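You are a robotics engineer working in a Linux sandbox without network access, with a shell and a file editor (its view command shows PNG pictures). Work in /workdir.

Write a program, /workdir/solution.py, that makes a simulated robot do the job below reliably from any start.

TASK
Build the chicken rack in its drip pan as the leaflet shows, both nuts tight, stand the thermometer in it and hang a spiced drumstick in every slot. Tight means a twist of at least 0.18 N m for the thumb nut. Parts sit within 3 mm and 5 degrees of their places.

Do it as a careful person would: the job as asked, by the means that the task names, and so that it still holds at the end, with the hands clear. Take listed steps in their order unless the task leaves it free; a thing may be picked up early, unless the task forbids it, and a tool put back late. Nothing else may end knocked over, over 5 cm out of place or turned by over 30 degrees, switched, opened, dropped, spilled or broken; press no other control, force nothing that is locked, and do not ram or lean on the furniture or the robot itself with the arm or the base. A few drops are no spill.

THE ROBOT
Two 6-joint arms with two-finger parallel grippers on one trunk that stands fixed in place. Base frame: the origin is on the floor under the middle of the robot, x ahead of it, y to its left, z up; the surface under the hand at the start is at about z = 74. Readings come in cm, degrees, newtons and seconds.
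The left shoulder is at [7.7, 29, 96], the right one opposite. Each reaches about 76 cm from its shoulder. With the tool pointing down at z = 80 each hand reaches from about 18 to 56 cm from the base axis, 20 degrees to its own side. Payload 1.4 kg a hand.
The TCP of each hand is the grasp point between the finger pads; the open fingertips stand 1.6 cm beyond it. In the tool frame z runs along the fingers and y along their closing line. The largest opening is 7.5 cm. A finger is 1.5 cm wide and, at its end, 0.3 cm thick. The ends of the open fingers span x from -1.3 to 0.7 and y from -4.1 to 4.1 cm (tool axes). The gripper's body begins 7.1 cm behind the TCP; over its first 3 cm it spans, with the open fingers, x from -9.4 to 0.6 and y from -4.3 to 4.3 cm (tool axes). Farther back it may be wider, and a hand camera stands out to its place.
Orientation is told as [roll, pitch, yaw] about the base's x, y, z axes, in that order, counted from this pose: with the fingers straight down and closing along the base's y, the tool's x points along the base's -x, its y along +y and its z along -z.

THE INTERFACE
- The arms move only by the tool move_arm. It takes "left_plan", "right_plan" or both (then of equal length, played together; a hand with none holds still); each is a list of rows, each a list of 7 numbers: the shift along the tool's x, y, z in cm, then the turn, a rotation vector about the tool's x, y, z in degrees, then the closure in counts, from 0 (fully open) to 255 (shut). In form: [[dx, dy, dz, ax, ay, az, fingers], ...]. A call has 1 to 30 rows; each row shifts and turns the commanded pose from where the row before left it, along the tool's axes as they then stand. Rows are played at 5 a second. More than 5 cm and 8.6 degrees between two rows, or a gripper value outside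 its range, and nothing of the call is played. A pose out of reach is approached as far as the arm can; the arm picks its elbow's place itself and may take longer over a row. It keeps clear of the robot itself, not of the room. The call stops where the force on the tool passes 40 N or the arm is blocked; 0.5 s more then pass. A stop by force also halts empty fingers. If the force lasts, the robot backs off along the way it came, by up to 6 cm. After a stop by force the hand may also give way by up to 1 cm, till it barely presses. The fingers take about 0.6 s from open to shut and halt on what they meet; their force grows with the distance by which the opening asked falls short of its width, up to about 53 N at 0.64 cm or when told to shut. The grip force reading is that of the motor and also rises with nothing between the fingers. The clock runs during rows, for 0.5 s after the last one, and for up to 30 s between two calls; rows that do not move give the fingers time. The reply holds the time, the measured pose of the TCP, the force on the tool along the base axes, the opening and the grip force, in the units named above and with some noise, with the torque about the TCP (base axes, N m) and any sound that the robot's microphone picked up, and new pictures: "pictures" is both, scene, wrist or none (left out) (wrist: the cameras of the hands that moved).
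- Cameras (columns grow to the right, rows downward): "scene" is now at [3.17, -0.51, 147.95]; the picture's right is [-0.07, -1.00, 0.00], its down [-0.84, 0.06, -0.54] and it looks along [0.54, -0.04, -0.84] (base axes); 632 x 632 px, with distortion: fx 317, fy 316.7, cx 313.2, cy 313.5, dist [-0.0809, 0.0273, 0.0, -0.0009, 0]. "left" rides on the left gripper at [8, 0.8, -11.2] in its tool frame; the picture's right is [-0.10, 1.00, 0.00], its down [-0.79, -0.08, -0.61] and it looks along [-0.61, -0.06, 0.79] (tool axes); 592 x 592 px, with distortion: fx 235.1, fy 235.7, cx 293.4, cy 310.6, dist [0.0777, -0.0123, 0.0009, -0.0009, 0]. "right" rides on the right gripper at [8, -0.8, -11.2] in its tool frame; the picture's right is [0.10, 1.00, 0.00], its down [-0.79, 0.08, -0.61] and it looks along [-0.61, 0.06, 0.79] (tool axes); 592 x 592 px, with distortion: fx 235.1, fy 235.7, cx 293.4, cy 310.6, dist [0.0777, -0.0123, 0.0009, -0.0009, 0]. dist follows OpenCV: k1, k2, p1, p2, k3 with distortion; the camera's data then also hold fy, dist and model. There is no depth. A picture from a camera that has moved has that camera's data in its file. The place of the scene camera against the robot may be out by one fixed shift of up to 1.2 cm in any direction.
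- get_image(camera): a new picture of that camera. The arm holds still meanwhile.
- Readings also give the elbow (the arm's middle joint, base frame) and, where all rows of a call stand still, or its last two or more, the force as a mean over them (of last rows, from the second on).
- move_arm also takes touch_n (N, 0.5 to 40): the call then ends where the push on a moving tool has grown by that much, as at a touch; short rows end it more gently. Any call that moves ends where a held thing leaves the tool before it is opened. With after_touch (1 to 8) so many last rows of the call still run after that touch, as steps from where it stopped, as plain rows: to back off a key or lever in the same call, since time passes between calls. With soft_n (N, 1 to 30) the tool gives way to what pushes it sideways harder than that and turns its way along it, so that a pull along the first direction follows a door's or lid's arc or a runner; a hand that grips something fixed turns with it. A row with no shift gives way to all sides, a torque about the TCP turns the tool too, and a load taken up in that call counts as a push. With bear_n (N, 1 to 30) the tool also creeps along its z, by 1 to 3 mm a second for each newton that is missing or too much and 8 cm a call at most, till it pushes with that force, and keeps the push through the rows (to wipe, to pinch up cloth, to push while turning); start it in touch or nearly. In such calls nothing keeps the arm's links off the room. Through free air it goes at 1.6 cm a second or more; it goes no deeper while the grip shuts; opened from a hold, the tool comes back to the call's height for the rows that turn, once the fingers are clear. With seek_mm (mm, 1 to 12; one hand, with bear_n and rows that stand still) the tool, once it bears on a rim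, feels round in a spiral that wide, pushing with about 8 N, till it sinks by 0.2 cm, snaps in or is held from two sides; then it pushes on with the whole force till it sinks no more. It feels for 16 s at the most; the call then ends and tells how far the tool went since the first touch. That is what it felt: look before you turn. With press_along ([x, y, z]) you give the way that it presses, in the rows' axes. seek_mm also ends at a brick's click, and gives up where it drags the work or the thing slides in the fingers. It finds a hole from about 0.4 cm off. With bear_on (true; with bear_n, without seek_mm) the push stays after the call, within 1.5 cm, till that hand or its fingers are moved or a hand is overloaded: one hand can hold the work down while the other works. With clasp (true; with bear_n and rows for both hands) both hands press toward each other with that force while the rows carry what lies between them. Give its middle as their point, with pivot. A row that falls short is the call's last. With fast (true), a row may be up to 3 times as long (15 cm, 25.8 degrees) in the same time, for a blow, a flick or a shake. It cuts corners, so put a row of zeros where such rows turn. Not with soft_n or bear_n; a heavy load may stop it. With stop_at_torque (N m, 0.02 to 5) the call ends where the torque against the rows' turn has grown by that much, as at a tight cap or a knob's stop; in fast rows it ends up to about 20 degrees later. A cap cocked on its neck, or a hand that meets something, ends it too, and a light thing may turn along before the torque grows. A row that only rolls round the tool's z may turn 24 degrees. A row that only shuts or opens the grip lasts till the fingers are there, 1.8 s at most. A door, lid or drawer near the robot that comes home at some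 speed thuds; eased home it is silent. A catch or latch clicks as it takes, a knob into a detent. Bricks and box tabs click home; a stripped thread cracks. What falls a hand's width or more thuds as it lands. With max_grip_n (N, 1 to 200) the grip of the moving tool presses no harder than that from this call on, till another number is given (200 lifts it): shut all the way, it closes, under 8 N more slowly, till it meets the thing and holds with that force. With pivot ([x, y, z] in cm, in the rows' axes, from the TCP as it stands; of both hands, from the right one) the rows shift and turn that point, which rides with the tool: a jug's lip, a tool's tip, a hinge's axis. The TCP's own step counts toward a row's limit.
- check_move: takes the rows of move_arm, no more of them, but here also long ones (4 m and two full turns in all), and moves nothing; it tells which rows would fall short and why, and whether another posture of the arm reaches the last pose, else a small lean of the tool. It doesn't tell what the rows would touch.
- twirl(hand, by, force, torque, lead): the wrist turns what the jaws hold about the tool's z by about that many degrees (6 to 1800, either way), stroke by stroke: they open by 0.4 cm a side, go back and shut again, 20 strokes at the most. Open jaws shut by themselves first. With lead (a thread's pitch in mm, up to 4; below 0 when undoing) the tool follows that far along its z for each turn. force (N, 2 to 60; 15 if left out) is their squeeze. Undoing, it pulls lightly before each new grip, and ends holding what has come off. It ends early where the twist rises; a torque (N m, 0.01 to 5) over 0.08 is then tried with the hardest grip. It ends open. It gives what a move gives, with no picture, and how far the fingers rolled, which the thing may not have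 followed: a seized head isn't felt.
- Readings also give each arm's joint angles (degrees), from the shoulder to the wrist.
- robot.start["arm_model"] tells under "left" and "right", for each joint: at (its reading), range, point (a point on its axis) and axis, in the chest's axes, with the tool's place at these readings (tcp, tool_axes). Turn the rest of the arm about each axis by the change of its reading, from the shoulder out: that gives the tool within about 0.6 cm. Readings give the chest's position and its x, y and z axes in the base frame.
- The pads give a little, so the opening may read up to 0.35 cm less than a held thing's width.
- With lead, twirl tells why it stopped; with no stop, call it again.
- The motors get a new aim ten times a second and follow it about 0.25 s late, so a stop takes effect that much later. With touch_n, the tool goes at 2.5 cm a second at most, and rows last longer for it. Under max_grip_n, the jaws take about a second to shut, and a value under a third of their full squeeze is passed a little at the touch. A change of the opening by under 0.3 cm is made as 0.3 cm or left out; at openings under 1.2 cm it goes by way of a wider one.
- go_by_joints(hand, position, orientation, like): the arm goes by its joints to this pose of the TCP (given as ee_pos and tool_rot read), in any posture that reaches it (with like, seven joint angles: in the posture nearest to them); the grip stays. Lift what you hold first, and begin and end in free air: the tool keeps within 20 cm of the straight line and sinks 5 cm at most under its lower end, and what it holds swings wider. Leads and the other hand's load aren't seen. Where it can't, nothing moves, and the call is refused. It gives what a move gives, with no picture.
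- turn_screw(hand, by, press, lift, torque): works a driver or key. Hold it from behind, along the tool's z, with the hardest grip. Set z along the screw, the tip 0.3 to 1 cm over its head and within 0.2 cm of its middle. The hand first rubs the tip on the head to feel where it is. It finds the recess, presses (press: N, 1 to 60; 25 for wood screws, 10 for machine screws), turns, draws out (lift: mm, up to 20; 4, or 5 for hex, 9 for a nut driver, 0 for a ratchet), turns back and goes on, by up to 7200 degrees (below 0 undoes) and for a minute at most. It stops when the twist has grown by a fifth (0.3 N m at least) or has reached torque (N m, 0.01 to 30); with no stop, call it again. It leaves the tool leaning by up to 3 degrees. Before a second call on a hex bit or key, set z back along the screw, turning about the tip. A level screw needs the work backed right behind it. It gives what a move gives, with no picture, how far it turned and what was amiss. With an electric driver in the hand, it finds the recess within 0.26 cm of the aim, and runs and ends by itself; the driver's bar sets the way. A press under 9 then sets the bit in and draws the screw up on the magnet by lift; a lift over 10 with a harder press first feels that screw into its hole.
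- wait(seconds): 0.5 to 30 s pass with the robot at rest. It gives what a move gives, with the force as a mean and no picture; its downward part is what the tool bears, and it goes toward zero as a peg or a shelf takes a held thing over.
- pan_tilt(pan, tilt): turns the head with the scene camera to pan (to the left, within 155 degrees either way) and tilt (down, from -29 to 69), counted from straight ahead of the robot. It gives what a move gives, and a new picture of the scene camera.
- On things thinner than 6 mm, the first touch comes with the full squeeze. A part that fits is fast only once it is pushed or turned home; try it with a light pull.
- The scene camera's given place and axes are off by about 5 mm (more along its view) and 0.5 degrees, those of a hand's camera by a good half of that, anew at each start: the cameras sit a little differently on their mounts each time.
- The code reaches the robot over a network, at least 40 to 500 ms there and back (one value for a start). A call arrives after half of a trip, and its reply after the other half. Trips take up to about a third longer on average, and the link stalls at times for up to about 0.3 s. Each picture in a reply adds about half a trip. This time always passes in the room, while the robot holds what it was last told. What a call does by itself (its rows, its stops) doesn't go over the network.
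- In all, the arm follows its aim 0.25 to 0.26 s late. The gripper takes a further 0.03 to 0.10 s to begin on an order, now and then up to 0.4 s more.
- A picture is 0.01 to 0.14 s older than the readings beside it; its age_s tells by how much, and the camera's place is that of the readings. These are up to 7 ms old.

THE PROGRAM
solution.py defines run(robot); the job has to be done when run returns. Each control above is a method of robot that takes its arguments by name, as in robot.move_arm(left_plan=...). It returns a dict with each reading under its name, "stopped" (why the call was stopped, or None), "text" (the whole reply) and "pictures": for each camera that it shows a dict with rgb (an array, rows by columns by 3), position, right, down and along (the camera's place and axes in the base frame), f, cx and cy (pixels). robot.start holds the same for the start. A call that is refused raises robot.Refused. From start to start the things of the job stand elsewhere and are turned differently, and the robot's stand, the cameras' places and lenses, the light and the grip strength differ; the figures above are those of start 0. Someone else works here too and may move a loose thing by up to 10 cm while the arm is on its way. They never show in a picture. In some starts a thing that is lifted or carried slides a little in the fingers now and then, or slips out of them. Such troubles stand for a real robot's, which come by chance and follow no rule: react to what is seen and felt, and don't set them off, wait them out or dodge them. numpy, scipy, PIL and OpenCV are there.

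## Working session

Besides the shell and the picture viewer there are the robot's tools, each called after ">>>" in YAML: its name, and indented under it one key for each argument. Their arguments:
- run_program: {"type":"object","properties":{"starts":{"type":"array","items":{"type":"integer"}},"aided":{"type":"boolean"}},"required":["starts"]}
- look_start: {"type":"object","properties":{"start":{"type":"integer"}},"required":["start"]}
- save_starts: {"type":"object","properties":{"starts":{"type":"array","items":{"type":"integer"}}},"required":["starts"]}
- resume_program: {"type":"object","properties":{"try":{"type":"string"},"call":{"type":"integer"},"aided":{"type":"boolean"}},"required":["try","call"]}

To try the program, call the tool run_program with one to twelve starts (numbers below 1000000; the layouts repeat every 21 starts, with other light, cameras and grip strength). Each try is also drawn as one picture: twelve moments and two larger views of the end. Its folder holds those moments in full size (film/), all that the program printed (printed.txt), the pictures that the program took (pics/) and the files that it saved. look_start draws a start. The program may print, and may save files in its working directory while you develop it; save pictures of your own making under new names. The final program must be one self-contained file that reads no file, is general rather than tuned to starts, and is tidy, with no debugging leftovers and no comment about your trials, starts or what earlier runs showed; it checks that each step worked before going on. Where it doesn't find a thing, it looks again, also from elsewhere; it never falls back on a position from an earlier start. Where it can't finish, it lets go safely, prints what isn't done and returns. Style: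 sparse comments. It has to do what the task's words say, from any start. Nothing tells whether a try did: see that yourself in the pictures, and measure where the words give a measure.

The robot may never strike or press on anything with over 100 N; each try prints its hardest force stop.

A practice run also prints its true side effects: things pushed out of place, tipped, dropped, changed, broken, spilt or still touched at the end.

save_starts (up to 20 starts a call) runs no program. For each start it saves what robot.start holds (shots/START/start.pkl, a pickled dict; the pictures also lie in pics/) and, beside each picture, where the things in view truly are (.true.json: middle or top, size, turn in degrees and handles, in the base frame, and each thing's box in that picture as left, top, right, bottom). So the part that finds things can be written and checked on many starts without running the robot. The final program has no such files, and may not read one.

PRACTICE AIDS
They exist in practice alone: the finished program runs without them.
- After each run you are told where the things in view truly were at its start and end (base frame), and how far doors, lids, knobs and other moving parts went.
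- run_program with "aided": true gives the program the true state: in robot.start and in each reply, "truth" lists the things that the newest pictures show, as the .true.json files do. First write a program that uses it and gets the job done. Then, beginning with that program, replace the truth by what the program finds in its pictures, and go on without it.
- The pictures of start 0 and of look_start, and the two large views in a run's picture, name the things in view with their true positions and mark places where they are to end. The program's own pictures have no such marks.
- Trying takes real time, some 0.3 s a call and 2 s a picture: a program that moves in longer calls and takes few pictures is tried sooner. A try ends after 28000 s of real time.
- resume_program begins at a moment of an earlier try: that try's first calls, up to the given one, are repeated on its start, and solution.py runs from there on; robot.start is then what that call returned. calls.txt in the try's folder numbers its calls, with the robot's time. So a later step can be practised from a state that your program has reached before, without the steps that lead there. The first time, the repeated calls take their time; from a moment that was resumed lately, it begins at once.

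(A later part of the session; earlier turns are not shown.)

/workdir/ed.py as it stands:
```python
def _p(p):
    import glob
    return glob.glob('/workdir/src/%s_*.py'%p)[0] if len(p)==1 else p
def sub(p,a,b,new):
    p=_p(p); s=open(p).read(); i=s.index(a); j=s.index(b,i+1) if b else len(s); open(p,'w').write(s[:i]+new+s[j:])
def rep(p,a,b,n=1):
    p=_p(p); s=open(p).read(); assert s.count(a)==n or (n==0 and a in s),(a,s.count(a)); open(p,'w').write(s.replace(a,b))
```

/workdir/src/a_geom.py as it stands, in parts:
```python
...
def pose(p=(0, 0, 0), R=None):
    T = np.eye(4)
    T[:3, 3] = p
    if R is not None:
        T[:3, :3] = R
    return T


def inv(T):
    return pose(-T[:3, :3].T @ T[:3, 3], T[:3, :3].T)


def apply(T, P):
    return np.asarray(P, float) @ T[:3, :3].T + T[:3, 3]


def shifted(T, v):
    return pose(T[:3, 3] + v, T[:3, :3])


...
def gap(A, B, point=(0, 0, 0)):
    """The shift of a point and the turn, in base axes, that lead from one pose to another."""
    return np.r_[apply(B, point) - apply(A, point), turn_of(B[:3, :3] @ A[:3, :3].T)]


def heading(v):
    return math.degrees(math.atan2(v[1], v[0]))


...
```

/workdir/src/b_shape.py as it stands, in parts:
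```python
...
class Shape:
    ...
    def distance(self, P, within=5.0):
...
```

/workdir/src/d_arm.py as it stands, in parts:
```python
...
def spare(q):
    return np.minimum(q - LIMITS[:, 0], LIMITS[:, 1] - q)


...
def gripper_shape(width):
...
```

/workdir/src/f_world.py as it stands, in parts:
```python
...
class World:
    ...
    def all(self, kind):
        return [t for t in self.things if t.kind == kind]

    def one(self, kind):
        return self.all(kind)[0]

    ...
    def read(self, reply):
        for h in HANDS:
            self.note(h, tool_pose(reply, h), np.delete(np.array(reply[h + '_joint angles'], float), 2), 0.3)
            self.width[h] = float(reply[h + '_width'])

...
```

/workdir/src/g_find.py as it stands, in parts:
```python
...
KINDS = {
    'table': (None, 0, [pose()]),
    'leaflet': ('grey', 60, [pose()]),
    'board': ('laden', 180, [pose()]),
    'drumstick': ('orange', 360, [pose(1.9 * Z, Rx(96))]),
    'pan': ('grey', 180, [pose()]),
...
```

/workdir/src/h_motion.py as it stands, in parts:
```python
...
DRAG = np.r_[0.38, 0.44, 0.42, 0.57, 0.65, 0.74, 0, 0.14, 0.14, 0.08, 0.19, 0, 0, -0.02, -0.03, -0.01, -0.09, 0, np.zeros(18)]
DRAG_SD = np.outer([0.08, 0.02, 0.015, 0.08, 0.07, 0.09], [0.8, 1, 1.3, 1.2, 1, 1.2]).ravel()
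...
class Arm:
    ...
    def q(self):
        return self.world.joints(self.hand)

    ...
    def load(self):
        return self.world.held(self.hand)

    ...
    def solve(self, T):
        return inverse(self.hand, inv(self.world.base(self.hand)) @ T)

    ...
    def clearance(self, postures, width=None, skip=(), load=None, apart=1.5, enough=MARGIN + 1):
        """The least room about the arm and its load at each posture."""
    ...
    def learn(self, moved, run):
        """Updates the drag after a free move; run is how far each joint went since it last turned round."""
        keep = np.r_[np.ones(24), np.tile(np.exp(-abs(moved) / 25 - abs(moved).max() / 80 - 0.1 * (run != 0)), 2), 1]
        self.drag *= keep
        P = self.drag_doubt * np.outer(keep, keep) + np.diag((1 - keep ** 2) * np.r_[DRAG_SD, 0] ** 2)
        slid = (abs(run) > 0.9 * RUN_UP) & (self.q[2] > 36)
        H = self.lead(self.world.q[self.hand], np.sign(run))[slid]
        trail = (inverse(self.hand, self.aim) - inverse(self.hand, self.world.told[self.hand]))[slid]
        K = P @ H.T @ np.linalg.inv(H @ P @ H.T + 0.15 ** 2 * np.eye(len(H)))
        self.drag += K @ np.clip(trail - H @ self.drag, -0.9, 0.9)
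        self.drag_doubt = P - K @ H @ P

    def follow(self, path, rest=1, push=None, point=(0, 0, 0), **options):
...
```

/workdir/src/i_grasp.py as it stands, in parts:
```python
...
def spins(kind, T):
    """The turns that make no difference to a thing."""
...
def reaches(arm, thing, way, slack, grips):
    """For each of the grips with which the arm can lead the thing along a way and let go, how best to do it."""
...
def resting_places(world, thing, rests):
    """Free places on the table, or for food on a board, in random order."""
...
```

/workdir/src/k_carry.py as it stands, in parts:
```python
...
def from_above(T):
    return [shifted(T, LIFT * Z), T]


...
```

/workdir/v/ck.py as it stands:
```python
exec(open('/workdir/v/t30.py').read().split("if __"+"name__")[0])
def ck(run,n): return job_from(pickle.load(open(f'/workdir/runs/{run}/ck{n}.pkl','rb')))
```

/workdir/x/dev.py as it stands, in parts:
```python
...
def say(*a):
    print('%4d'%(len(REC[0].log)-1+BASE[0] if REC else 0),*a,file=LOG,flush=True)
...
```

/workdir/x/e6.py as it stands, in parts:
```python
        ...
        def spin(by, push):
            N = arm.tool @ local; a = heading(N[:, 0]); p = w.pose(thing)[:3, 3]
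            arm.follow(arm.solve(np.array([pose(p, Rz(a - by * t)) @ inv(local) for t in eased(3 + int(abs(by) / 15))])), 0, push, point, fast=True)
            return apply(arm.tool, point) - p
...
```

```bash
cd /workdir; awk '$1>=148 && $1<=737' runs/033_start6/dbg.txt | grep -E " see " | awk '{printf "%s:%s ", $1,$3}'; v/py v/show.py 033_start6 375 116:brace,-12,0,0:70 117:brace,-12,0,0:70 131:brace,-12,0,0:70 132:brace,-12,0,0:70 147:pan,-12,0,2:70 148:pan,-12,0,2:70 147 148
```

```text
148:lr 155:l 157:l 159:l 162:l 168:lr 171:lr 175:lr 179:lr 182:lr 188:lr 192:lr 198:lr 204:r 206:r 208:r 211:r 217:rl 220:rl 224:rl 227:rl 231:rl 237:rl 243:rl 247:r 251:rs 271:rs 305:rs 332:r 338:r 340:r 342:r 346:r 353:rl 356:rl 361:rl 364:rl 368:rl 371:rl 377:rl 382:l 386:ls 404:ls 422:ls 442:ls 460:ls 478:ls 502:ls 542:ls 552:l 558:r 560:r 563:r 566:r 573:rl 576:rl 580:rl 583:rl 592:rl 598:r 600:r 602:r 605:r 609:r 611:r 617:r 622:r 624:r 626:r 629:r 632:r 634:r 642:r 646:r 648:r 650:r 654:r 658:r 660:r 667:r 671:r 673:r 675:r 679:r 683:r 685:r 691:r 696:r 698:r 700:r 704:r 706:r 712:r 717:r 719:r 721:r 725:r 729:r 731:r 737:r 
```

View /workdir/v/a.png

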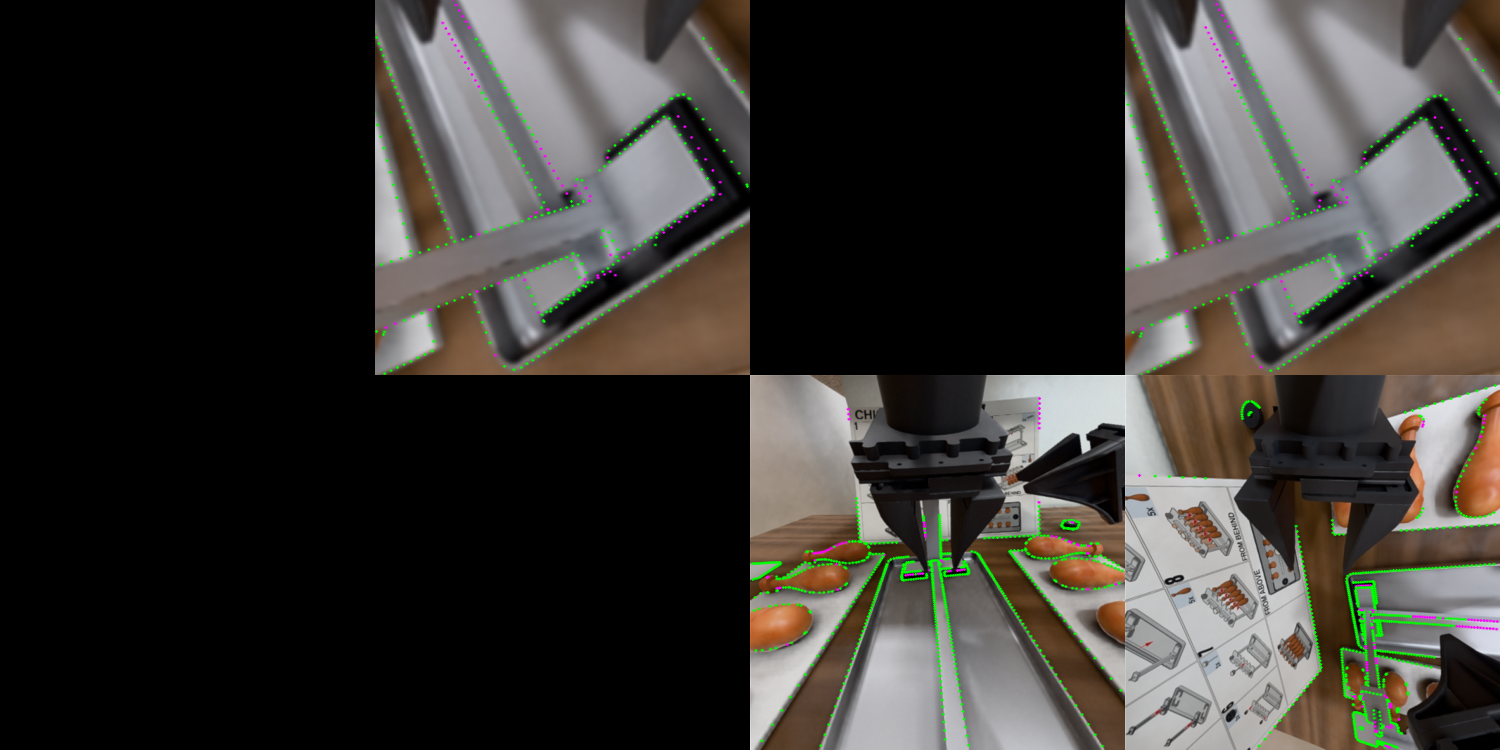

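```bash
cd /workdir
awk '$1>=98 && $1<=215' runs/033_start18/dbg.txt | grep -v settle | sed -E 's/ (ra|nu|bl|th)[0-9]//g; s/ d[0-9]* \|/ |/' | cut -c1-150
```

```text
  98 see rl inn 0.08 0.10 | pa 0.87 moved 0.01/0.0 | up 0.89 moved 0.07/0.4 [-0.04 -0.04 -0.07]
  98   left [ 0.02 -0.03 -0.07] [-0.02 -0.04 -0.08] [ 0.05 -0.03 -0.08]
  98 STEP the brace 204.7 183.0
  98 PLAN brace 1s left w 1.2 2.8 at [49. 46. 76.] q [-20.  46.  94.  18.  82. -19.] to [42. -1. 78.] q [ 43.  50.  82.  31. 106.  41.] cost 1.4 1.0 4
 105 see l inn 0.10 | br 1.00 moved 0.05/0.0 [-0.07 -0.07 -0.03]
 107 see l inn 0.05 | br 1.00 moved 0.02/0.0 [-0.06 -0.06 -0.03]
 109 see l inn 0.02 | br 0.97 moved 0.01/0.0 [-0.05 -0.05 -0.03]
 111 jaws (0, 200) 1.12 53.7
 113 see l inn 0.05 | br 0.95 moved 0.03/0.3 [-0.05 -0.08 -0.05]
 118 see lr inn 0.12 0.10 | pa 0.83 moved 0.03/0.0 | br 0.92 moved 0.04/0.2 [ 0.01 -0.03 -0.03]
 121 see lr inn 0.06 0.02 | pa 0.86 moved 0.01/0.0 | br 0.92 moved 0.02/0.1 [ 0.02  0.02 -0.09]
 129 see lr inn 0.08 0.03 | pa 0.91 moved 0.06/0.1 | br 0.82 moved 0.52/0.9 [ 0.45 -0.04  0.13]
 132 see lr inn 0.21 0.04 | pa 0.88 moved 0.05/0.1 | br 0.78 moved 0.15/0.4 [ 0.62 -0.01  0.03]
 132   over [-0.05  1.51 -0.08  2.16  1.35 -0.46]
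 139 see lr inn 0.19 0.03 | pa 0.86 moved 0.30/0.7 | br 0.78 moved 0.09/0.2 [ 0.77 -0.07  0.02]
 139   over [-0.3   1.3   0.16  1.62  1.1  -2.1 ]
 145 see lr inn 0.05 0.03 | pa 0.88 moved 1.03/3.5 | br 0.77 moved 0.04/0.1 [ 0.75 -0.02  0.05]
 145   over [-0.15  1.77  0.05 -0.37  0.42 -3.16]
 151   down [-0.2   0.21  0.    0.26  0.95  0.67] [-0.7  2.8  1.9] [0. 0. 1.]
 152   stir [-0.17  0.29 -0.43  0.94  0.34  0.38] [-1.7  3.4 -0.5]
 154 see lr inn 0.09 0.04 | pa 0.79 moved 0.70/1.9 | br 0.77 moved 0.11/0.9 [ 0.77 -0.07 -0.03]
 154   seen [-0.13  1.39 -0.11  0.95  1.36 -1.59]
 157 see lr inn 0.16 0.06 | pa 0.86 moved 0.10/0.3 | br 0.78 moved 0.03/0.4 [0.72 0.07 0.  ]
 157   over [-0.25  1.52 -0.36  3.07  1.02 -0.26]
 164 see lr inn 0.19 0.04 | pa 0.81 moved 0.66/2.1 | br 0.82 moved 0.03/0.4 [ 0.81 -0.06 -0.02]
 164   over [-0.23  1.25  0.01  0.57  0.68 -2.47]
 171 see lr inn 0.06 0.02 | pa 0.86 moved 0.82/2.6 | br 0.82 moved 0.09/0.2 [0.67 0.1  0.01]
 171   over [-0.29  1.55 -0.03 -0.7   0.1  -2.7 ]
 177   down [-0.05  0.28  0.35 -1.7   0.33  0.6 ] [-1.6  2.7 -0.1] [0. 0. 1.]
 178   stir [ 0.68  0.43  0.59 -1.89 -1.43  0.14] [ 1.4 -1.5 -1.7]
 179   down [ 0.19  0.28  0.28 -2.03 -0.28  0.69] [-1.4  3.1 -2. ] [0. 0. 1.]
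 182 see lr inn 0.10 0.03 | pa 0.85 moved 0.81/2.5 | br 0.82 moved 0.02/0.1 [0.71 0.13 0.02]
 182   over [-0.46  1.7   0.01 -1.78 -0.02 -2.3 ]
 189 see lr inn 0.04 0.03 | pa 0.87 moved 0.45/1.4 | br 0.80 moved 0.01/0.1 [ 0.7   0.21 -0.02]
 189   over [-0.76  1.6   0.52 -4.2   0.43 -1.99]
 196 see lr inn 0.11 0.03 | pa 0.85 moved 0.08/0.2 | br 0.83 moved 0.12/0.3 [ 0.54  0.19 -0.05]
 196   over [-1.01  1.44  0.02 -3.35  1.28 -1.76]
 202   down [-1.25  1.4   0.04 -2.59  1.6   0.55] [-1.4  2.1 -0.7] [0. 0. 1.]
 203   stir [-0.09  3.25  0.77 -2.25  0.08 -1.33] [ 1.5 -1.8 -2.2]
 204   down [-1.2   2.04  0.37 -3.06  1.34 -0.99] [-0.8  2.4 -1.1] [0. 0. 1.]
 207 see lr inn 0.11 0.05 | pa 0.89 moved 0.04/0.1 | br 0.94 moved 0.20/0.9 [ 0.48  0.18 -0.02]
 207   over [-1.21  1.93  0.6  -3.07  0.62 -0.67]
 214 see lr inn 0.05 0.02 | pa 0.90 moved 0.01/0.0 | br 0.87 moved 0.44/0.3 [ 0.08  0.03 -0.04]
 214   over [ -3.25   4.15  -0.41 -10.7    4.66  -0.16]
```

```bash
cd /workdir
awk '$1>=119 && $1<=133' runs/033_start18/dbg.txt | grep settle | cut -c1-200; v/py v/t30.py 033_start18:129; sed -n '/def follow/,/^class\|^def /p' src/f_world.py | head -90
```

```text
 127 settle [-0.36  1.32 -0.42] [-0.35  1.13 -0.08] [-0.39  1.02 -0.09] [-0.43  0.75 -0.07] [-0.41  0.75 -0.07] [-0.41  0.74 -0.08]
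129 see lr inn 0.08 0.03 ra8 th9 d9779699 | pa 0.91 moved 0.06/0.1 | br 0.82 moved 0.52/0.9 [ 0.45 -0.04  0.13]
     now | pa 0.91 moved 0.06/0.1 | br 0.82 moved 0.52/0.9 1.1s
    def follow(self, views, things, tries=(0.1, 0.1, 0.2, 0.2, 0.3, 0.3, 0.5, 0.5, 0.8, 0.8)):
        """Gives the share of edges found for what is in sight; the given things are sought nearby if they fit badly."""
        for thing in things:
            self.unsettle(thing, 0.02)
        before = self.state()
        seen = {t: found / sought for t, (found, sought) in self.match(views, things).items() if sought > 2.5}
        doubtful = [t for t in things if seen.get(t, 1) < SURE]
        if doubtful:
            self.restore(before)
            self.match(views, things, [t for t in self.things if t in doubtful or t.parent in doubtful])
        for thing in doubtful:
            before, first, others = self.state(), thing.local, [t for t in self.things if whole(t, doubtful) is not thing]
            found, shown = self.match(views, doubtful, others)[thing] + [0, 1e-9]
            best, sunk = (found / shown + 0.06, self.state()), self.overlap(thing) + 0.05
            for k, size in enumerate(tries):
                if best[0] < SURE + 0.04:
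                    self.restore(before)
                    self.unsettle(thing, size, size * (k % 2))
                    self.match(views[::-1 if k % 2 else 1], doubtful, others)
                    state, slide = self.state(), norm(gap(first, thing.local, apply(inv(first), PAD))[:3])
                    found, sought = self.match(views, doubtful, others, False)[thing]
                    score = (found + 0.2 * max(shown - sought, 0)) / max(shown, sought, 2.5)
                    score -= 0.05 * (size + min(slide, 2) * (thing.parent in HANDS)) + 0.7 * max(self.overlap(thing) - sunk, 0)
                    if score > max(best[0], SEEN):
                        best = score, state
            self.restore(best[1])
            seen[thing] = best[0]
        return seen

    def then(self, view):
        """The same room, with the arms as they stood for that picture."""
        past = copy.copy(self)
        past.q, past.side, past.width, past.head = view.readings
        return past

    def view(self, camera, picture):
        view = View(camera, picture)
        if camera == 'scene':
            self.head = view.told
        else:
            self.note(camera, view.told @ inv(self.mount[camera]), self.q[camera], 0.1)
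        view.readings = dict(self.q), dict(self.side), dict(self.width), self.head
        return view

    def hidden(self, camera, eye, P, but=None):
        out = self.behind_robot(camera, eye, P)
        for t in self.things:
            if t.known and t is not but:
                B = inv(self.pose(t))
                out |= t.shape.hides(apply(B, eye), apply(B, P))
        return out

    def behind_robot(self, camera, eye, P):
        out = STAND.hides(eye, P, 1.0 * (camera == 'scene'))
        for h in HANDS:
            T, (_, points, axes) = self.pose(h), chain(h, self.joints(h))
            grow = 0.1 if h == camera else 0.4
            out |= gripper_shape(round(self.width[h], 1)).hides(apply(inv(T), eye), apply(inv(T), P), grow)
            if h != camera:
                balls, D = arm_balls(h, points, axes) - eye, P - eye
                t = np.clip(balls @ D.T / (D * D).sum(1), 0, 1)
                out |= (np.linalg.norm(t[..., None] * D - balls[:, None], axis=2) < ARM_RADII[:, None]).any(0)
        return out

    def matches(self, view, skip):
        C, K = self.camera(view.camera)
        found = []
        for t in self.things:
            if t.known and t not in skip and (t.kind != 'table' or view.camera == 'scene'):
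                T, J = self.frame(t)
                M = inv(C) @ T
                E = t.shape.outline(inv(M)[:3, 3])
                E = E[view.inside(apply(M, E[:, :3]))]
                ends = view.project(apply(M, E[:, :3] + E[:, 3:6])) - view.project(apply(M, E[:, :3]))
                share = np.clip(np.linalg.norm(ends, axis=1) / 2.5, 1e-3, 1)
                E[:, 3:6] /= share[:, None]
                E = E[np.diff(np.floor(np.cumsum(share)), prepend=0) > 0]
                found.append(Match(t, t.shape, E, M, J - adjoint(inv(M)) @ K))
        if not found:
            return []
        hidden = self.hidden(view.camera, C[:3, 3], np.vstack([apply(C @ m.relative, m.points[:, :3]) for m in found]))
        for m, mask in zip(found, np.split(hidden, np.cumsum([len(m.points) for m in found]))):
            m.points = m.points[~mask]
        return [m for m in found if len(m.points) >= 8]

    def see_fingers(self, view):
        """Learns from the open fingers in the picture how a hand's camera sits on its mount."""
        hand, i = view.camera, self.slots[view.camera, 'mount']
        mount, shape = self.mount[hand] @ twist(self.x[i]), gripper_shape(OPEN)
        J = np.zeros((6, self.size))
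```

View /workdir/v/a.png

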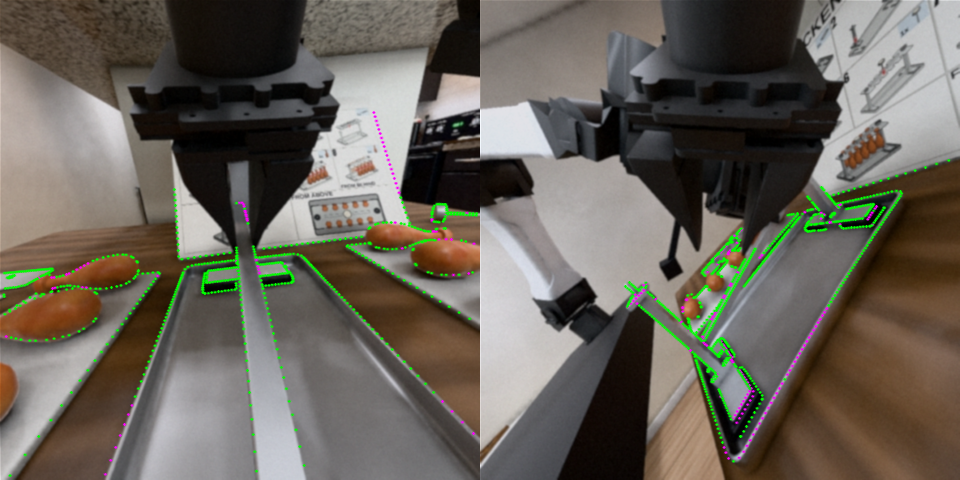

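```bash
cd /workdir; cat > v/lg <<'E'
#!/bin/bash
# lg RUN_startS a b : compact log
awk -v a=$2 -v b=$3 '$1>=a && $1<=b' /workdir/runs/$1/dbg.txt | sed -E 's/ (ra|nu|bl|th|br|up|pa|ta)[0-9]//g; s/ +d[0-9]* \|/ |/; s/ moved//g; s/ inn / /; s/ +/ /g; s/\[ /[/g; s/ \]/]/g' | cut -c1-${4:-150}
E
chmod +x v/lg; v/lg 033_start18 560 660
```

```text
 563 see rl 0.08 0.07 | pa 0.86 0.02/0.0 | br 0.85 0.14/0.1 [0.01 -0.07 -0.04]
 563 left [-0.09 -0.11 -0.06] [-0.1 -0.09 -0.03]
 563 STEP the rail 995.8 978.6
 563 PLAN rail 0s left w 0.8 2.4 at [42. 35. 76.] q [-9. 28. 131. -10. 84. -10.] to [34. -7. 91.] q [59. 42. 64. 66. 121. 74.] cost 0.9 0.8 2.1
 568 see l 0.04 | ra 0.88 0.01/0.0 [-0.06 -0.07 0.03]
 570 see l 0.06 | ra 0.78 0.01/0.0 [-0.05 -0.08 0.03]
 572 settle [-0.11 -0.17 -0.44] [0.75 0.03 0.59] [0.28 -0.22 0.41]
 574 see l 0.04 | ra 0.84 0.01/0.0 [-0.04 -0.08 0.04]
 579 settle [-0.05 -0.14 -0.11] [0.82 -0.01 0.32] [0.41 -0.11 0.25] [0.38 -0.77 0.1] [0.72 0.18 0.37] [0.13 0.19 0.04]
 580 jaws (0, 200) 0.98 53.7
 582 see l 0.17 | ra 0.85 0.05/0.4 [-0.07 -0.04 0.01]
 589 see lr 0.08 0.12 | pa 0.86 0.01/0.0 | ra 0.82 0.02/0.2 [0.08 -0.04 0.01]
 592 see lr 0.10 0.08 | pa 0.84 0.01/0.0 | ra 0.81 0.31/3.6 [0.01 -0.04 0.06]
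 592 over [0.09 -0.26 0.87 -1.06 1.07 -0.59]
 597 settle [0.09 -0.26 0.87] [0.48 0.11 0.23] [-0.08 -0.7 0.21] [0.41 0.2 0.26] [-0.11 -0.32 0.9] [0.6 -0.43 0.47]
 599 see lr 0.16 0.06 | pa 0.85 0.01/0.0 | ra 0.81 0.01/0.1 [-0.01 -0.05 0.02]
 599 over [0.65 -0.49 0.25 0.58 -1.02 1.04]
 604 settle [0.65 -0.49 0.25] [-0.29 -0.15 0.19] [0.52 -0.29 0.6] [-0.1 -0.28 0.1] [-0.15 -0.3 0.5] [0.65 -0.58 -0.02]
 606 see lr 0.05 0.09 | pa 0.86 0.01/0.0 | ra 0.80 0.01/0.1 [0.04 -0. 0.08]
 606 over [0.66 -0.63 -0.02 2.69 -2.32 1.33]
 611 settle [0.66 -0.63 -0.02] [-0.16 -0.22 0.18] [0.31 0.01 0.61] [0.08 -0.84 0.16] [0.33 -0.07 0.56] [0.08 -0.34 0.39]
 612 down [0.25 -0.78 0.06 4.23 0.42 -0.2] [-0.7 1.1 -1.5] [0.06 -0.11 1.]
 613 down [0.41 -1.33 0.05 3.47 0.05 0.15] [-0.6 1.5 -3.1] [0.06 -0.11 1.]
 616 see lr 0.14 0.07 | pa 0.84 0.00/0.0 | ra 0.78 0.02/0.2 [0.06 -0.03 0.03]
 616 over [0.5 -2.14 0.64 1.38 -0.84 0.44]
 621 settle [0.5 -2.14 0.64] [0.29 -0.04 0.92] [-0.09 -0.47 0.62] [0.47 -0.67 0.37] [0.24 -0.46 0.2] [0.29 -0.9 0.64]
 623 see lr 0.08 0.07 | pa 0.88 0.00/0.0 | ra 0.85 0.00/0.0 [-0.02 -0.07 0.04]
 623 over [0.27 -0.91 0.53 6.89 -2.92 -0.23]
 628 settle [0.27 -0.91 0.53] [-0.18 -0.02 -0.27] [-0.02 -0.39 0.91] [0.45 -0.72 0.41] [0.47 -1.06 0.35] [0.43 -1.66 0.53]
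 630 see lr 0.11 0.06 | pa 0.87 0.00/0.0 | ra 0.80 0.01/0.2 [0.02 -0.05 0.]
 630 over [0.38 -1.75 0.59 5.1 -3.44 0.64]
 635 settle [0.38 -1.75 0.59] [-0.11 -0.03 0.46] [0.13 -0.59 0.45] [0.11 -0.19 -0.19] [0.09 -0.76 0.38] [0.02 -0.28 0.19]
 636 down [-0.04 -0.35 -0.03 7.79 0.24 -0.13] [-1.2 4.2 -2.1] [0.06 -0.11 1.]
 638 stir [0.27 0.04 -0.33 0.45 -0.74 0.09] [0.2 -1.8 -2.6]
 639 down [0.34 -0.19 -0.4 0.23 -0.92 0.34] [-0.9 3.5 -3.] [0.07 -0.12 1.]
 641 see lr 0.08 0.09 | pa 0.81 0.01/0.0 | ra 0.83 0.30/4.9 [-0.03 -0.05 0.09]
 641 seen [0.18 -0.33 0.44 -1.23 3.64 0.44]
 644 see lr 0.09 0.07 | pa 0.88 0.00/0.0 | ra 0.76 0.01/0.1 [-0.01 0.04 0.08]
 644 over [0.19 -0.86 0.53 -2.56 2.99 0.52]
 649 settle [0.19 -0.86 0.53] [-0.26 -0.61 0.3] [0.1 -0.15 0.08] [-0.5 -0.67 0.52] [0.27 -0.44 0.48] [0.24 -0.78 0.45]
 651 see lr 0.07 0.07 | pa 0.88 0.00/0.0 | ra 0.81 0.00/0.0 [0. -0.04 -0.]
 651 over [0.24 -0.84 0.4 0.99 -0.11 1.42]
 656 settle [0.24 -0.84 0.4] [0. -0.26 0.47] [-0. -0.27 0.19] [0.4 -0.34 0.68] [0.23 -0.27 0.4] [0.18 -0.43 0.35]
 658 see lr 0.09 0.07 | pa 0.90 0.00/0.0 | ra 0.86 0.01/0.0 [0.01 -0.06 0.03]
 658 over [0.15 -0.48 0.27 4.67 -0.68 -0.19]
```

```bash
cd /workdir; cat > v/t48.py <<'E'
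exec(open("/workdir/v/ck.py").read())
print(DRAG.reshape(6,6))
for run,n in (('033_start18',98),('033_start18',302),('033_start18',563),('033_start18',768),('033_start3',850)):
    d=pickle.load(open(f'/workdir/runs/{run}/ck{n}.pkl','rb')); a=d['arms']['left']
    print(run,n,d['w']['adrift']); print(np.c_[a['drag'][:36].reshape(6,6),np.sqrt(np.diag(a['drag_doubt']))[:36].reshape(6,6)],a['drag'][-1])
E
v/py v/t48.py; v/lg 033_start18 370 392; cat v/t22.py
```

```text
[[ 0.38  0.44  0.42  0.57  0.65  0.74]
 [ 0.    0.14  0.14  0.08  0.19  0.  ]
 [ 0.   -0.02 -0.03 -0.01 -0.09  0.  ]
 [ 0.    0.    0.    0.    0.    0.  ]
 [ 0.    0.    0.    0.    0.    0.  ]
 [ 0.    0.    0.    0.    0.    0.  ]]
033_start18 98 set()
[[ 0.41  0.5   0.45  0.58  0.76  0.78  0.04  0.06  0.07  0.06  0.05  0.05]
 [ 0.    0.15  0.15  0.08  0.2  -0.    0.02  0.01  0.02  0.02  0.02  0.02]
 [ 0.   -0.02 -0.03 -0.02 -0.09 -0.    0.01  0.01  0.02  0.01  0.01  0.02]
 [ 0.   -0.02 -0.05  0.01 -0.04 -0.01  0.04  0.06  0.07  0.06  0.05  0.05]
 [ 0.   -0.01 -0.03 -0.03 -0.   -0.02  0.05  0.07  0.08  0.08  0.07  0.08]
 [ 0.   -0.01 -0.06  0.03  0.01 -0.03  0.07  0.08  0.1   0.1   0.08  0.09]] 0.0
033_start18 302 set()
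[[ 0.88  0.86  1.51  1.35  1.31  1.69  0.03  0.06  0.07  0.05  0.03  0.04]
 [ 0.    0.2   0.15  0.09  0.31  0.07  0.02  0.01  0.02  0.02  0.02  0.02]
 [ 0.   -0.02 -0.11 -0.04 -0.1  -0.    0.01  0.01  0.02  0.01  0.01  0.02]
 [ 0.67  0.16 -1.14  0.17  0.36  1.01  0.03  0.06  0.06  0.04  0.03  0.04]
 [ 0.36  0.62  0.79  0.69  0.61  0.51  0.05  0.06  0.08  0.07  0.06  0.08]
 [ 0.59  1.03 -1.3   1.15  1.01  0.84  0.06  0.07  0.09  0.09  0.07  0.1 ]] -0.3967347339460086
033_start18 563 set()
[[ 0.84  1.22  2.07  1.05  1.13  1.63  0.02  0.06  0.06  0.03  0.02  0.02]
 [ 0.    0.12  0.07  0.16  0.44  0.11  0.02  0.01  0.02  0.01  0.02  0.02]
 [ 0.   -0.05 -0.13  0.01 -0.14 -0.    0.01  0.01  0.02  0.01  0.01  0.02]
 [ 0.61  0.28 -1.43  0.1   0.47  1.05  0.02  0.06  0.06  0.03  0.02  0.03]
 [-0.09 -0.11 -0.19 -0.17 -0.16 -0.02  0.05  0.07  0.08  0.08  0.06  0.08]
 [-0.18 -0.18  0.32 -0.21 -0.24  0.    0.06  0.08  0.1   0.09  0.08  0.11]] -0.0005410011773133913
033_start18 768 set()
[[ 0.76  1.35  2.18  0.98  1.18  1.47  0.02  0.05  0.06  0.03  0.02  0.02]
 [ 0.    0.07  0.04  0.1   0.13  0.12  0.02  0.01  0.02  0.01  0.01  0.02]
 [ 0.   -0.07 -0.12  0.   -0.13 -0.    0.01  0.01  0.02  0.01  0.01  0.02]
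 [ 0.51  0.28 -1.45  0.    0.41  0.95  0.02  0.05  0.06  0.03  0.02  0.02]
 [-0.05 -0.08  0.02 -0.06 -0.11 -0.22  0.05  0.07  0.09  0.08  0.06  0.08]
 [-0.09 -0.01  0.04 -0.09 -0.07 -0.25  0.07  0.08  0.11  0.1   0.08  0.09]] 0.2439136525450733
033_start3 850 set()
[[ 0.33  0.36  0.38  0.75  0.66  0.7   0.02  0.05  0.06  0.04  0.03  0.02]
 [ 0.    0.15  0.15  0.08  0.19  0.    0.02  0.01  0.02  0.01  0.02  0.02]
 [ 0.   -0.03 -0.04 -0.02 -0.08 -0.    0.01  0.01  0.02  0.01  0.01  0.02]
 [-0.03  0.03 -0.11  0.08  0.    0.02  0.02  0.05  0.06  0.03  0.03  0.02]
 [ 0.01 -0.03  0.04  0.1  -0.02  0.06  0.05  0.07  0.08  0.08  0.07  0.07]
 [ 0.01 -0.04 -0.07 -0.02  0.03  0.04  0.06  0.08  0.1   0.09  0.09  0.09]] 0.05451415581358181
 371 see lr 0.04 0.03 | pa 0.84 0.01/0.0 | br 0.95 0.01/0.1 [-0.01 0.06 -0.05]
 371 seen [-3.08 3.34 -0.81 -8.28 3.31 -0.7]
 374 see lr 0.07 0.03 | pa 0.85 0.01/0.0 | br 0.96 0.01/0.1 [0.01 0.07 -0.04]
 374 over [-1.35 2.74 -0.73 0.97 1.76 -0.26]
 375 TEXT ['stopped in row 3 (left hand): the force on the tool passed its limit at 40 N (the readings are from after the stop); the commanded pose is
 375 TROUBLE stopped in row 3 (left hand): the force on the tool passed its limit at 40 N (the readings are from after the stop); the commanded pose i
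 382 see l 0.06 | br 0.96 0.23/2.1 [-0.08 0.01 0.12]
 388 see l 0.05 | br 1.00 0.18/1.8 [-0.19 0.02 -0.05]
 388 STEP the brace 556.0 682.4
 388 PLAN brace 1s left w 1.2 2.8 at [44. 43. 76.] q [-15. 54. 79. 48. 90. -16.] to [37. -6. 77.] q [54. 55. 72. 53. 90. -110.] cost 1.5 2.2 3.6
# joint-level aim vs reading: t22.py RUN hand a b
exec(open('/workdir/v/lib.py').read())
L=pickle.load(open('/workdir/runs/%s/log.pkl'%sys.argv[1],'rb')); h=sys.argv[2]
aim=tool_pose(L[0][2],h)
for i,(n,kw,r) in enumerate(L):
    p=kw.get(h+'_plan'); path=[]
    if n=='go_by_joints' and kw['hand']==h: aim=tool_pose({h+'_ee_pos':kw['position'],h+'_tool_rot':kw['orientation']},h)
    if p:
        for row in p: aim=aim@twist(np.round(row[:6],2)); path.append(inverse(h,aim))
        if r['stopped']: aim=tool_pose(r,h)
    if p and int(sys.argv[3])<=i<=int(sys.argv[4]):
        q=inverse(h,tool_pose(r,h))
        if len(sys.argv)>5:
            for a in path: print('        ',a)
        print(i,'%.1f'%r['time'],len(p),p[-1][6],'q',q,'aim-q',inverse(h,aim)-q,r[h+'_ee_pos'],r[h+'_force'])
```

```bash
cd /workdir
python - <<'E'
exec(open('ed.py').read())
rep('h','''        K = P @ H.T @ np.linalg.inv(H @ P @ H.T + 0.15 ** 2 * np.eye(len(H)))
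        self.drag += K @ np.clip(trail - H @ self.drag, -0.9, 0.9)
        self.drag_doubt = P - K @ H @ P
''','''        surprise, weight = trail - H @ self.drag, np.linalg.inv(H @ P @ H.T + 0.15 ** 2 * np.eye(len(H)))
        untouched = surprise @ weight @ surprise < 30
        untouched or say('  touched %.0f' % (surprise @ weight @ surprise), surprise, self.force, self.q[2].round())  # DEV
        K = P @ H.T @ weight * untouched
        self.drag += K @ np.clip(surprise, -0.7, 0.7)
        self.drag[:-1] = np.clip(self.drag[:-1], DRAG - 4 * DRAG_SD, DRAG + 4 * DRAG_SD)
        self.drag_doubt = P - K @ H @ P
''')
E
v/lg 033_start25 882 963 190
```

```text
 882 see l 0.13 | pa 0.82 0.02/0.0 | dr 0.76 0.07/0.1 [0.03 0.1 0.05]
 882 hung [-0.05 0.04 -0.01 0.06 0.02 -0.] [-0. 0. 0.]
 882 STEP drumstick 9 1724.2 1774.4
 882 DETOUR drumstick 5s left w 1.25 2.9 at [41. 7. 77.] q [28. 36. 111. 16. 62. -55.] to [40. 17. 77.] q [29. 27. 126. 8. 115. 51.] cost 0.8 0.8 6.7
 886 see l 0.15 | dr 0.06 0.00/0.0
 887 see l 0.04 | dr 0.06 0.00/0.0
 887 TROUBLE the drumstick is not where it was ['hang_drumstick2483', 'bring2074', 'take2005', 'confirm1738']
 891 see l 0.07 d0
 893 see l 0.06 d
 896 see l 0.06 d0
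 898 see s d0
 898 find drumstick 14s 0.21(42,23) 0.19(26,3) 0.19(53,0) 0.18(35,5)
 901 see l 0.03 | dr 0.34 0.00/0.0
 903 see l 0.06 | dr 0.48 1.69/3.6
 905 see l 0.12 | dr 0.21 0.00/0.0
 909 see l 0.05 d
 911 see l 0.14 d0
 913 see l 0.08 d
 916 see s d0
 916 find drumstick 0s 
 919 see l 0.10 d0
 923 see l 0.09 d0
 926 see l 0.06 d0
 929 see s d0
 929 find drumstick 7s 1.00(19,15) 0.51(19,10) 0.42(20,21)
 931 see l 0.11 | dr 0.71 0.24/0.6 [0.06 0.07 0.14]
 935 see l 0.11 | dr 0.97 0.09/0.3 [-0.03 0.01 0.14]
 935 STEP drumstick 9 1724.2 1942.6
 935 DETOUR drumstick 5s right w 1.25 2.9 at [20. 17. 77.] q [70. 50. 82. 28. 71. -11.] to [35. 16. 77.] q [58. 60. 63. 35. 82. -16.] cost 1.7 0.7 7.1
 942 see r 0.19 | dr 0.82 0.02/0.1 [-0.03 -0.01 0.14]
 943 TEXT ["right hand out of reach, approached as far as the arm can: row 2 (row 2: the arm would meet the robot's body; short by 0.4 cm and 0.0 degrees)"]
 943 TROUBLE the right arm fell short ['hang_drumstick2483', 'bring2074', 'take2006', 'glide1529', 'follow1509', 'play1469']
 945 STEP drumstick 9 1973.6 1956.1
 945 DETOUR drumstick 5s left w 1.25 2.9 at [20. 18. 77.] q [41. 26. 132. 42. 74. -55.] to [47. 15. 77.] q [27. 47. 89. 46. 89. -86.] cost 2.2 1.2 8.3
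 954 see l 0.08 | dr 0.78 0.15/2.0 [-0.18 -0.03 0.14]
 956 see l 0.09 | dr 0.79 0.02/0.2 [-0.19 -0.04 0.14]
 958 see l 0.08 | dr 0.71 0.02/0.3 [-0.18 -0.03 0.14]
 960 jaws (0, 18) 1.67 14.4
 962 see l 0.07 | dr 0.75 0.60/12.1 [0.2 0.02 0.69]
 962 TROUBLE there is no place for the drumstick ['hang_drumstick2483', 'bring2070', 'discard2054']
 963 STEP drumstick 9 1991.9 2018.5
 963 TROUBLE there is no place for the drumstick ['hang_drumstick2483', 'bring2070', 'discard2054']
```

```bash
cd /workdir; v/lg 033_start25 0 24 220; cat > v/t47.py <<'E'
exec(open("/workdir/v/ck.py").read())
for n in (24,882):
  j,w=ck('033_start25',n)
  for t in w.all('drumstick')+w.all('board')+[w.one('table'),j.pan]: print(t.kind,t.known,t.done,w.pose(t)[:3,3],round(heading(w.pose(t)[:,2 if t.kind=='drumstick' else 0])))
E
v/py v/t47.py; v/py v/show.py 033_start25 500 886 931 962; ls runs/033_start25/pics | head -3
```

```text
 5 find leaflet 8s 0.87(57,-3) 0.40(57,4)
 5 find board 7s 0.80(34,14) 0.80(37,-26) 0.71(30,14) 0.68(31,-26)
 5 find drumstick 4s 0.71(41,10) 0.68(27,10) 0.68(44,-23) 0.68(20,15)
 5 find pan 4s 0.72(36,-5) 0.43(31,-6) 0.41(40,-5)
 5 find table 0s 0.24(48,-8) 0.15(54,-8) 0.06(52,2)
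 5 find rail 4s 0.78(37,29) 0.51(33,29) 0.46(42,29)
 5 find brace 2s 0.96(35,41) 0.84(29,41) 0.81(39,41)
 5 find upright 3s 0.61(30,-46) 0.59(23,-45) 0.21(83,-59)
 7 see l 0.93 d
 9 see l 0.35 d999986
 11 see l 0.34 d99698800
 16 see r 0.50 d93997667
 19 see r 0.36 d9999
 22 see r 0.28 d99
 24 see r 0.10 d89
 24 find block 1s 0.60(45,-46) 0.11(18,-16) 0.10(22,24)
 24 find thermometer 3s 0.70(55,-50) 0.32(81,-24) 0.27(18,40)
 24 find nut 1s 0.79(64,-36) 0.64(17,-41) 0.25(21,10) 0.17(22,-39)
 24 STEP the far upright 70.0 44.4
 24 PLAN upright 0s right w 4.0 5.6 at [30. -46. 89.] q [-38. -6. 131. 32. 80. -23.] to [49. -3. 89.] q [34. 40. 70. 48. 100. 22.] cost 0.5 0.6 1.6
drumstick True False [26.52 14.52 76.7 ] 89
drumstick True False [33.48 14.42 76.7 ] 89
drumstick True False [ 42.87 -26.67  76.69] -92
drumstick True False [ 35.87 -26.36  76.69] -92
drumstick True False [ 28.87 -26.1   76.69] -92
drumstick True False [40.43 14.29 76.7 ] 89
drumstick True False [ 49.79 -26.94  76.7 ] -92
drumstick True False [47.41 14.13 76.7 ] 89
drumstick True False [40.59  9.38 76.7 ] -85
drumstick True False [26.59 10.   76.7 ] -87
board True False [33.52 14.2  73.99] -1
board True False [ 35.87 -26.23  73.98] -2
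table True False [47.74 -7.68 74.  ] 0
pan True False [35.64 -5.33 74.04] 10
drumstick True True [34.97 -1.91 85.1 ] -69
drumstick True True [39.49 -1.11 85.15] -71
drumstick True True [36.06 -8.59 85.11] 84
drumstick True True [45.21 -7.04 85.11] 163
drumstick True True [40.58 -7.87 85.12] 72
drumstick True True [ 27.09 -10.12  85.02] 5
drumstick True True [31.47 -9.17 85.13] -28
drumstick True True [44.01 -0.34 85.11] -89
drumstick True False [40.5   9.43 76.7 ] -87
drumstick True False [26.55  9.95 76.68] -87
board True False [33.5  14.35 73.99] -1
board True False [ 35.9  -26.16  73.96] -2
table True False [47.76 -7.48 74.01] 0
pan True False [35.64 -5.31 74.06] 10
000_left.json
000_left.png
000_right.json
```

View /workdir/v/a.png

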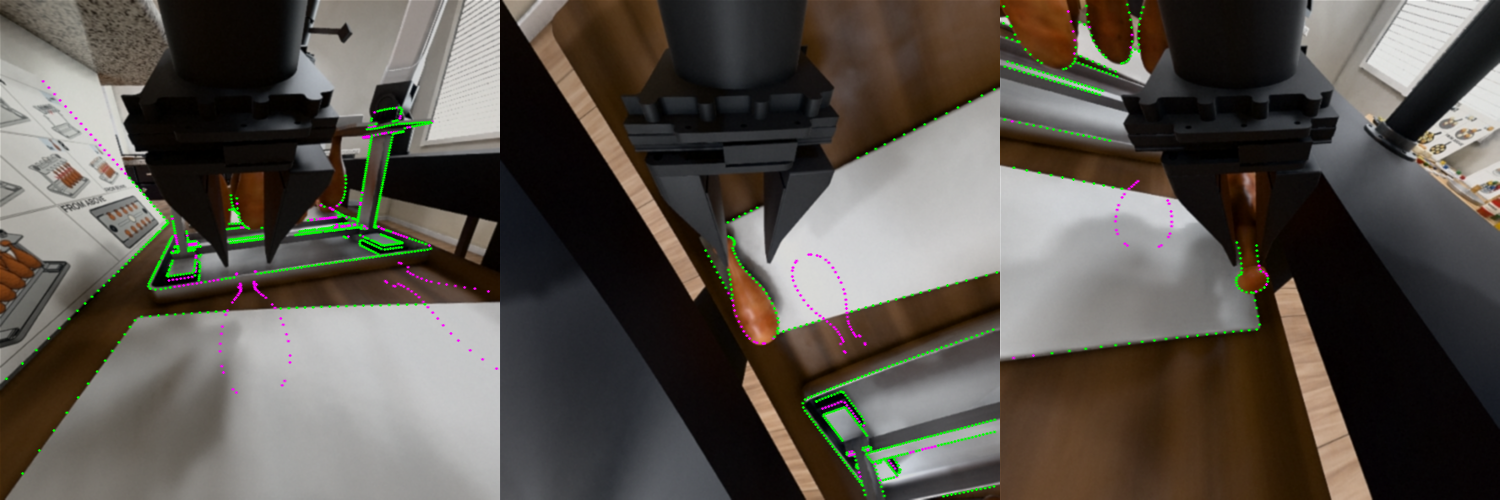

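```bash
cd /workdir
cat > v/t47.py <<'E'
exec(open("/workdir/v/ck.py").read())
for run,n in (('033_start25',963),('033_start18',950)):
  j,w=ck(run,n); hop=j.hop; t=hop.thing; arm=hop.arm
  print(arm.width,hop.grip.width,gap(inv(hop.give.spin@hop.grip.pose),t.local))
  for s in (1,1.5,2,3):
    b=gripper_shape(round(hop.grip.width+s,1)).balls
    d=t.shape.distance(apply(inv(t.local),b[:,:3]),b[:,3]+3)-b[:,3]; print(s,d.min(),b[d.argmin()])
  pl=list(itertools.islice(resting_places(w,t,KINDS[t.kind][2][:1]),150)); print(len(pl))
  for s in (1,2,3):
    print(s,[sum(bool(reaches(arm,t,from_above(shifted(T,dz*Z)),s,{0:hop.grip._replace(pose=inv(t.local))})) for T in pl[:60]) for dz in (0,.7,1.5)])
E
v/py v/t47.py
```

```text
1.67 1.25 [  0.09   0.04  -0.63   0.13 -12.24  -2.48]
1 0.3166472430515246 [-2.    1.45 -0.5   0.05]
1.5 0.5460069866934352 [-2.    1.75 -0.5   0.05]
2 0.7353677448409315 [-2.    1.95 -0.5   0.05]
3 1.2087696402096715 [-2.    2.45 -0.5   0.05]
150
1 [0, 0, 0]
2 [7, 10, 9]
3 [7, 10, 9]
0.94 0.8 [  2.47   0.04   0.51 138.6   -0.33 114.62]
1 0.7042047810093919 [-0.45  1.05  1.35 -0.1 ]
1.5 0.932322285471201 [-0.2   2.15 -3.2   0.8 ]
2 1.0494589298847243 [  8.7   0.  -12.1   2.2]
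3 1.0494589298847243 [  8.7   0.  -12.1   2.2]
41
1 [0, 0, 0]
2 [0, 0, 0]
3 [0, 0, 0]
```

```bash
cd /workdir; cat > v/t47.py <<'E'
exec(open("/workdir/v/ck.py").read())
for run,n in (('033_start18',950),):
  j,w=ck(run,n); hop=j.hop; t=hop.thing; arm=hop.arm
  print(inv(t.local)); 
  for a in w.things:
    if a.kind!='drumstick': print(a.kind,w.pose(a)[:3,3],round(heading(w.pose(a)[:,0])))
  pl=list(itertools.islice(resting_places(w,t,KINDS[t.kind][2][:1]),150))
  for T in pl[:41]:
    Q=arm.solve(np.array([T@s@inv(t.local) for s in spins('rail',T)]))
    print(T[:2,3],round(heading(T[:,0])),spare(Q).min(1),arm.clearance(Q,1.8,[t],apart=0),end=' ; ')
E
v/py v/t47.py; grep -n "def on_table" -A8 src/*.py;  grep -n "def ground" -A10 src/*.py
```

```text
[[-0.36  0.    0.93 -3.82]
 [ 0.    1.    0.   -0.04]
 [-0.93  0.   -0.36  2.08]
 [ 0.    0.    0.    1.  ]]
pan [36.98 -6.02 74.05] 17
upright [49.81 -2.06 74.36] 17
upright [24.11 -9.96 74.42] 17
brace [36.85 -6.07 76.22] 17
rail [37.04 -6.17 92.91] 17
nut [ 55.32 -43.53  74.01] 0
nut [ 34.89 -39.67  74.02] 0
thermometer [ 63.23 -44.78  75.83] 142
board [37.7  19.03 73.98] -3
board [ 39.89 -25.07  73.97] 1
block [ 49.39 -40.39  74.02] 0
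leaflet [ 59.38 -11.32  74.1 ] 3
table [52.21 -1.87 74.  ] 0
[51.61 40.22] -2 [  7.71 -61.13] [-3.54 -1.97] ; [50.31 37.63] 177 [-61.65   3.21] [-2.09 -3.54] ; [49.31 34.45] 3 [ -1.2  -64.32] [-3.54 -2.17] ; [44.94 36.62] -1 [ -9.18 -62.21] [-3.54 -2.55] ; [44.18 35.41] 167 [-59.56  -8.05] [-2.7  -3.54] ; [49.31 37.36] 12 [ -0.34 -64.41] [-3.54 -2.15] ; [41.12 37.32] -179 [-62.51 -21.46] [-2.9  -3.54] ; [56.64 33.26] -10 [ 17.39 -61.08] [-3.54 -1.68] ; [44.87 34.88] 0 [-11.95 -63.27] [-3.54 -2.56] ; [41.96 36.4 ] 176 [-61.67 -16.63] [-2.84 -3.54] ; [52.56 35.58] 9 [  6.51 -64.4 ] [-3.54 -1.92] ; [47.91 36.41] -175 [-64.02  -3.76] [-2.27 -3.54] ; [52.81 32.79] 178 [-63.54   6.67] [-1.92 -3.54] ; [56.82 37.84] 178 [-61.92  17.43] [-1.63 -3.54] ; [45.39 37.26] 166 [-58.72  -3.77] [-2.59 -3.54] ; [44.44 34.59] -177 [-64.1  -14.13] [-2.6  -3.54] ; [49.09 35.29] 6 [ -1.52 -64.77] [-3.54 -2.18] ; [45.75 35.38] 167 [-59.58  -4.92] [-2.55 -3.54] ; [40.23 37.41] -3 [-20.85 -61.45] [-3.54 -3.01] ; [55.63 37.62] -168 [-64.19  13.53] [-1.69 -3.54] ; [39.4  36.71] 0 [-28.36 -62.43] [-4.4  -3.09] ; [47.55 36.77] 0 [ -3.8  -62.56] [-3.54 -2.31] ; [55.59 36.66] -18 [ 20.11 -57.8 ] [-3.54 -1.82] ; [57.33 36.26] -173 [-64.93  16.26] [-1.59 -3.54] ; [52.15 37.31] 6 [  5.99 -64.17] [-3.54 -1.93] ; [49.75 36.14] -19 [  6.74 -57.7 ] [-3.54 -2.26] ; [54.2  36.19] -173 [-64.97  10.07] [-1.79 -3.54] ; [55.31 38.12] 173 [-60.45  16.17] [-1.75 -3.54] ; [56.48 37.38] -177 [-63.57  15.16] [-1.64 -3.54] ; [56.74 33.41] 176 [-62.86  15.41] [-1.65 -3.54] ; [53.93 32.82] 171 [-61.53  10.5 ] [-1.86 -3.54] ; [49.31 35.56] -18 [  5.03 -58.05] [-3.54 -2.29] ; [53.8  35.45] 5 [  9.07 -64.65] [-3.54 -1.83] ; [41.35 33.87] 178 [-63.08 -23.94] [-2.91 -3.54] ; [57.78 34.74] 165 [-59.45  22.5 ] [-1.64 -3.54] ; [51.79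 39.4 ] 3 [  6.42 -62.87] [-3.54 -1.94] ; [55.55 35.47] 169 [-60.13  16.31] [-1.76 -3.54] ; [37.49 37.71] -7 [-22.96 -60.22] [-5.4  -3.34] ; [46.94 36.33] -176 [-63.89  -6.23] [-2.36 -3.54] ; [37.12 36.56] 166 [-58.77 -19.31] [-3.46 -4.94] ; [49.24 37.53] -178 [-62.95  -0.09] [-2.16 -3.54] ; src/g_find.py:77:def on_table(world, P, inset=0.0):
src/g_find.py-78-    table = world.one('table')
src/g_find.py-79-    return (abs(apply(inv(table.local), P))[:, :2] < np.array(TABLE_HALF) - inset).all(1) | (not table.known)
src/g_find.py-80-
src/g_find.py-81-
src/g_find.py-82-def spots(world, centre, radius, step):
src/g_find.py-83-    line = np.arange(-radius, radius + 0.1, step)
src/g_find.py-84-    P = np.stack(np.meshgrid(line, line, [0]), -1).reshape(-1, 3)
src/g_find.py-85-    P = P[np.linalg.norm(P, axis=1) <= radius] + [*centre[:2], TABLE]
src/g_find.py:67:def ground(world, P):
src/g_find.py-68-    """The height of the table, a board or the pan's floor under each point."""
src/g_find.py-69-    height = np.full(len(P), TABLE)
src/g_find.py-70-    for t in world.all('board') + world.all('pan'):
src/g_find.py-71-        if t.known:
src/g_find.py-72-            over = t.shape.distance(apply(inv(world.pose(t)), P) * [1, 1, 0] + 0.15 * Z) < 0
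src/g_find.py-73-            height[over] = TABLE + (BOARD if t.kind == 'board' else FLOOR)
src/g_find.py-74-    return height
src/g_find.py-75-
src/g_find.py-76-
src/g_find.py-77-def on_table(world, P, inset=0.0):
```

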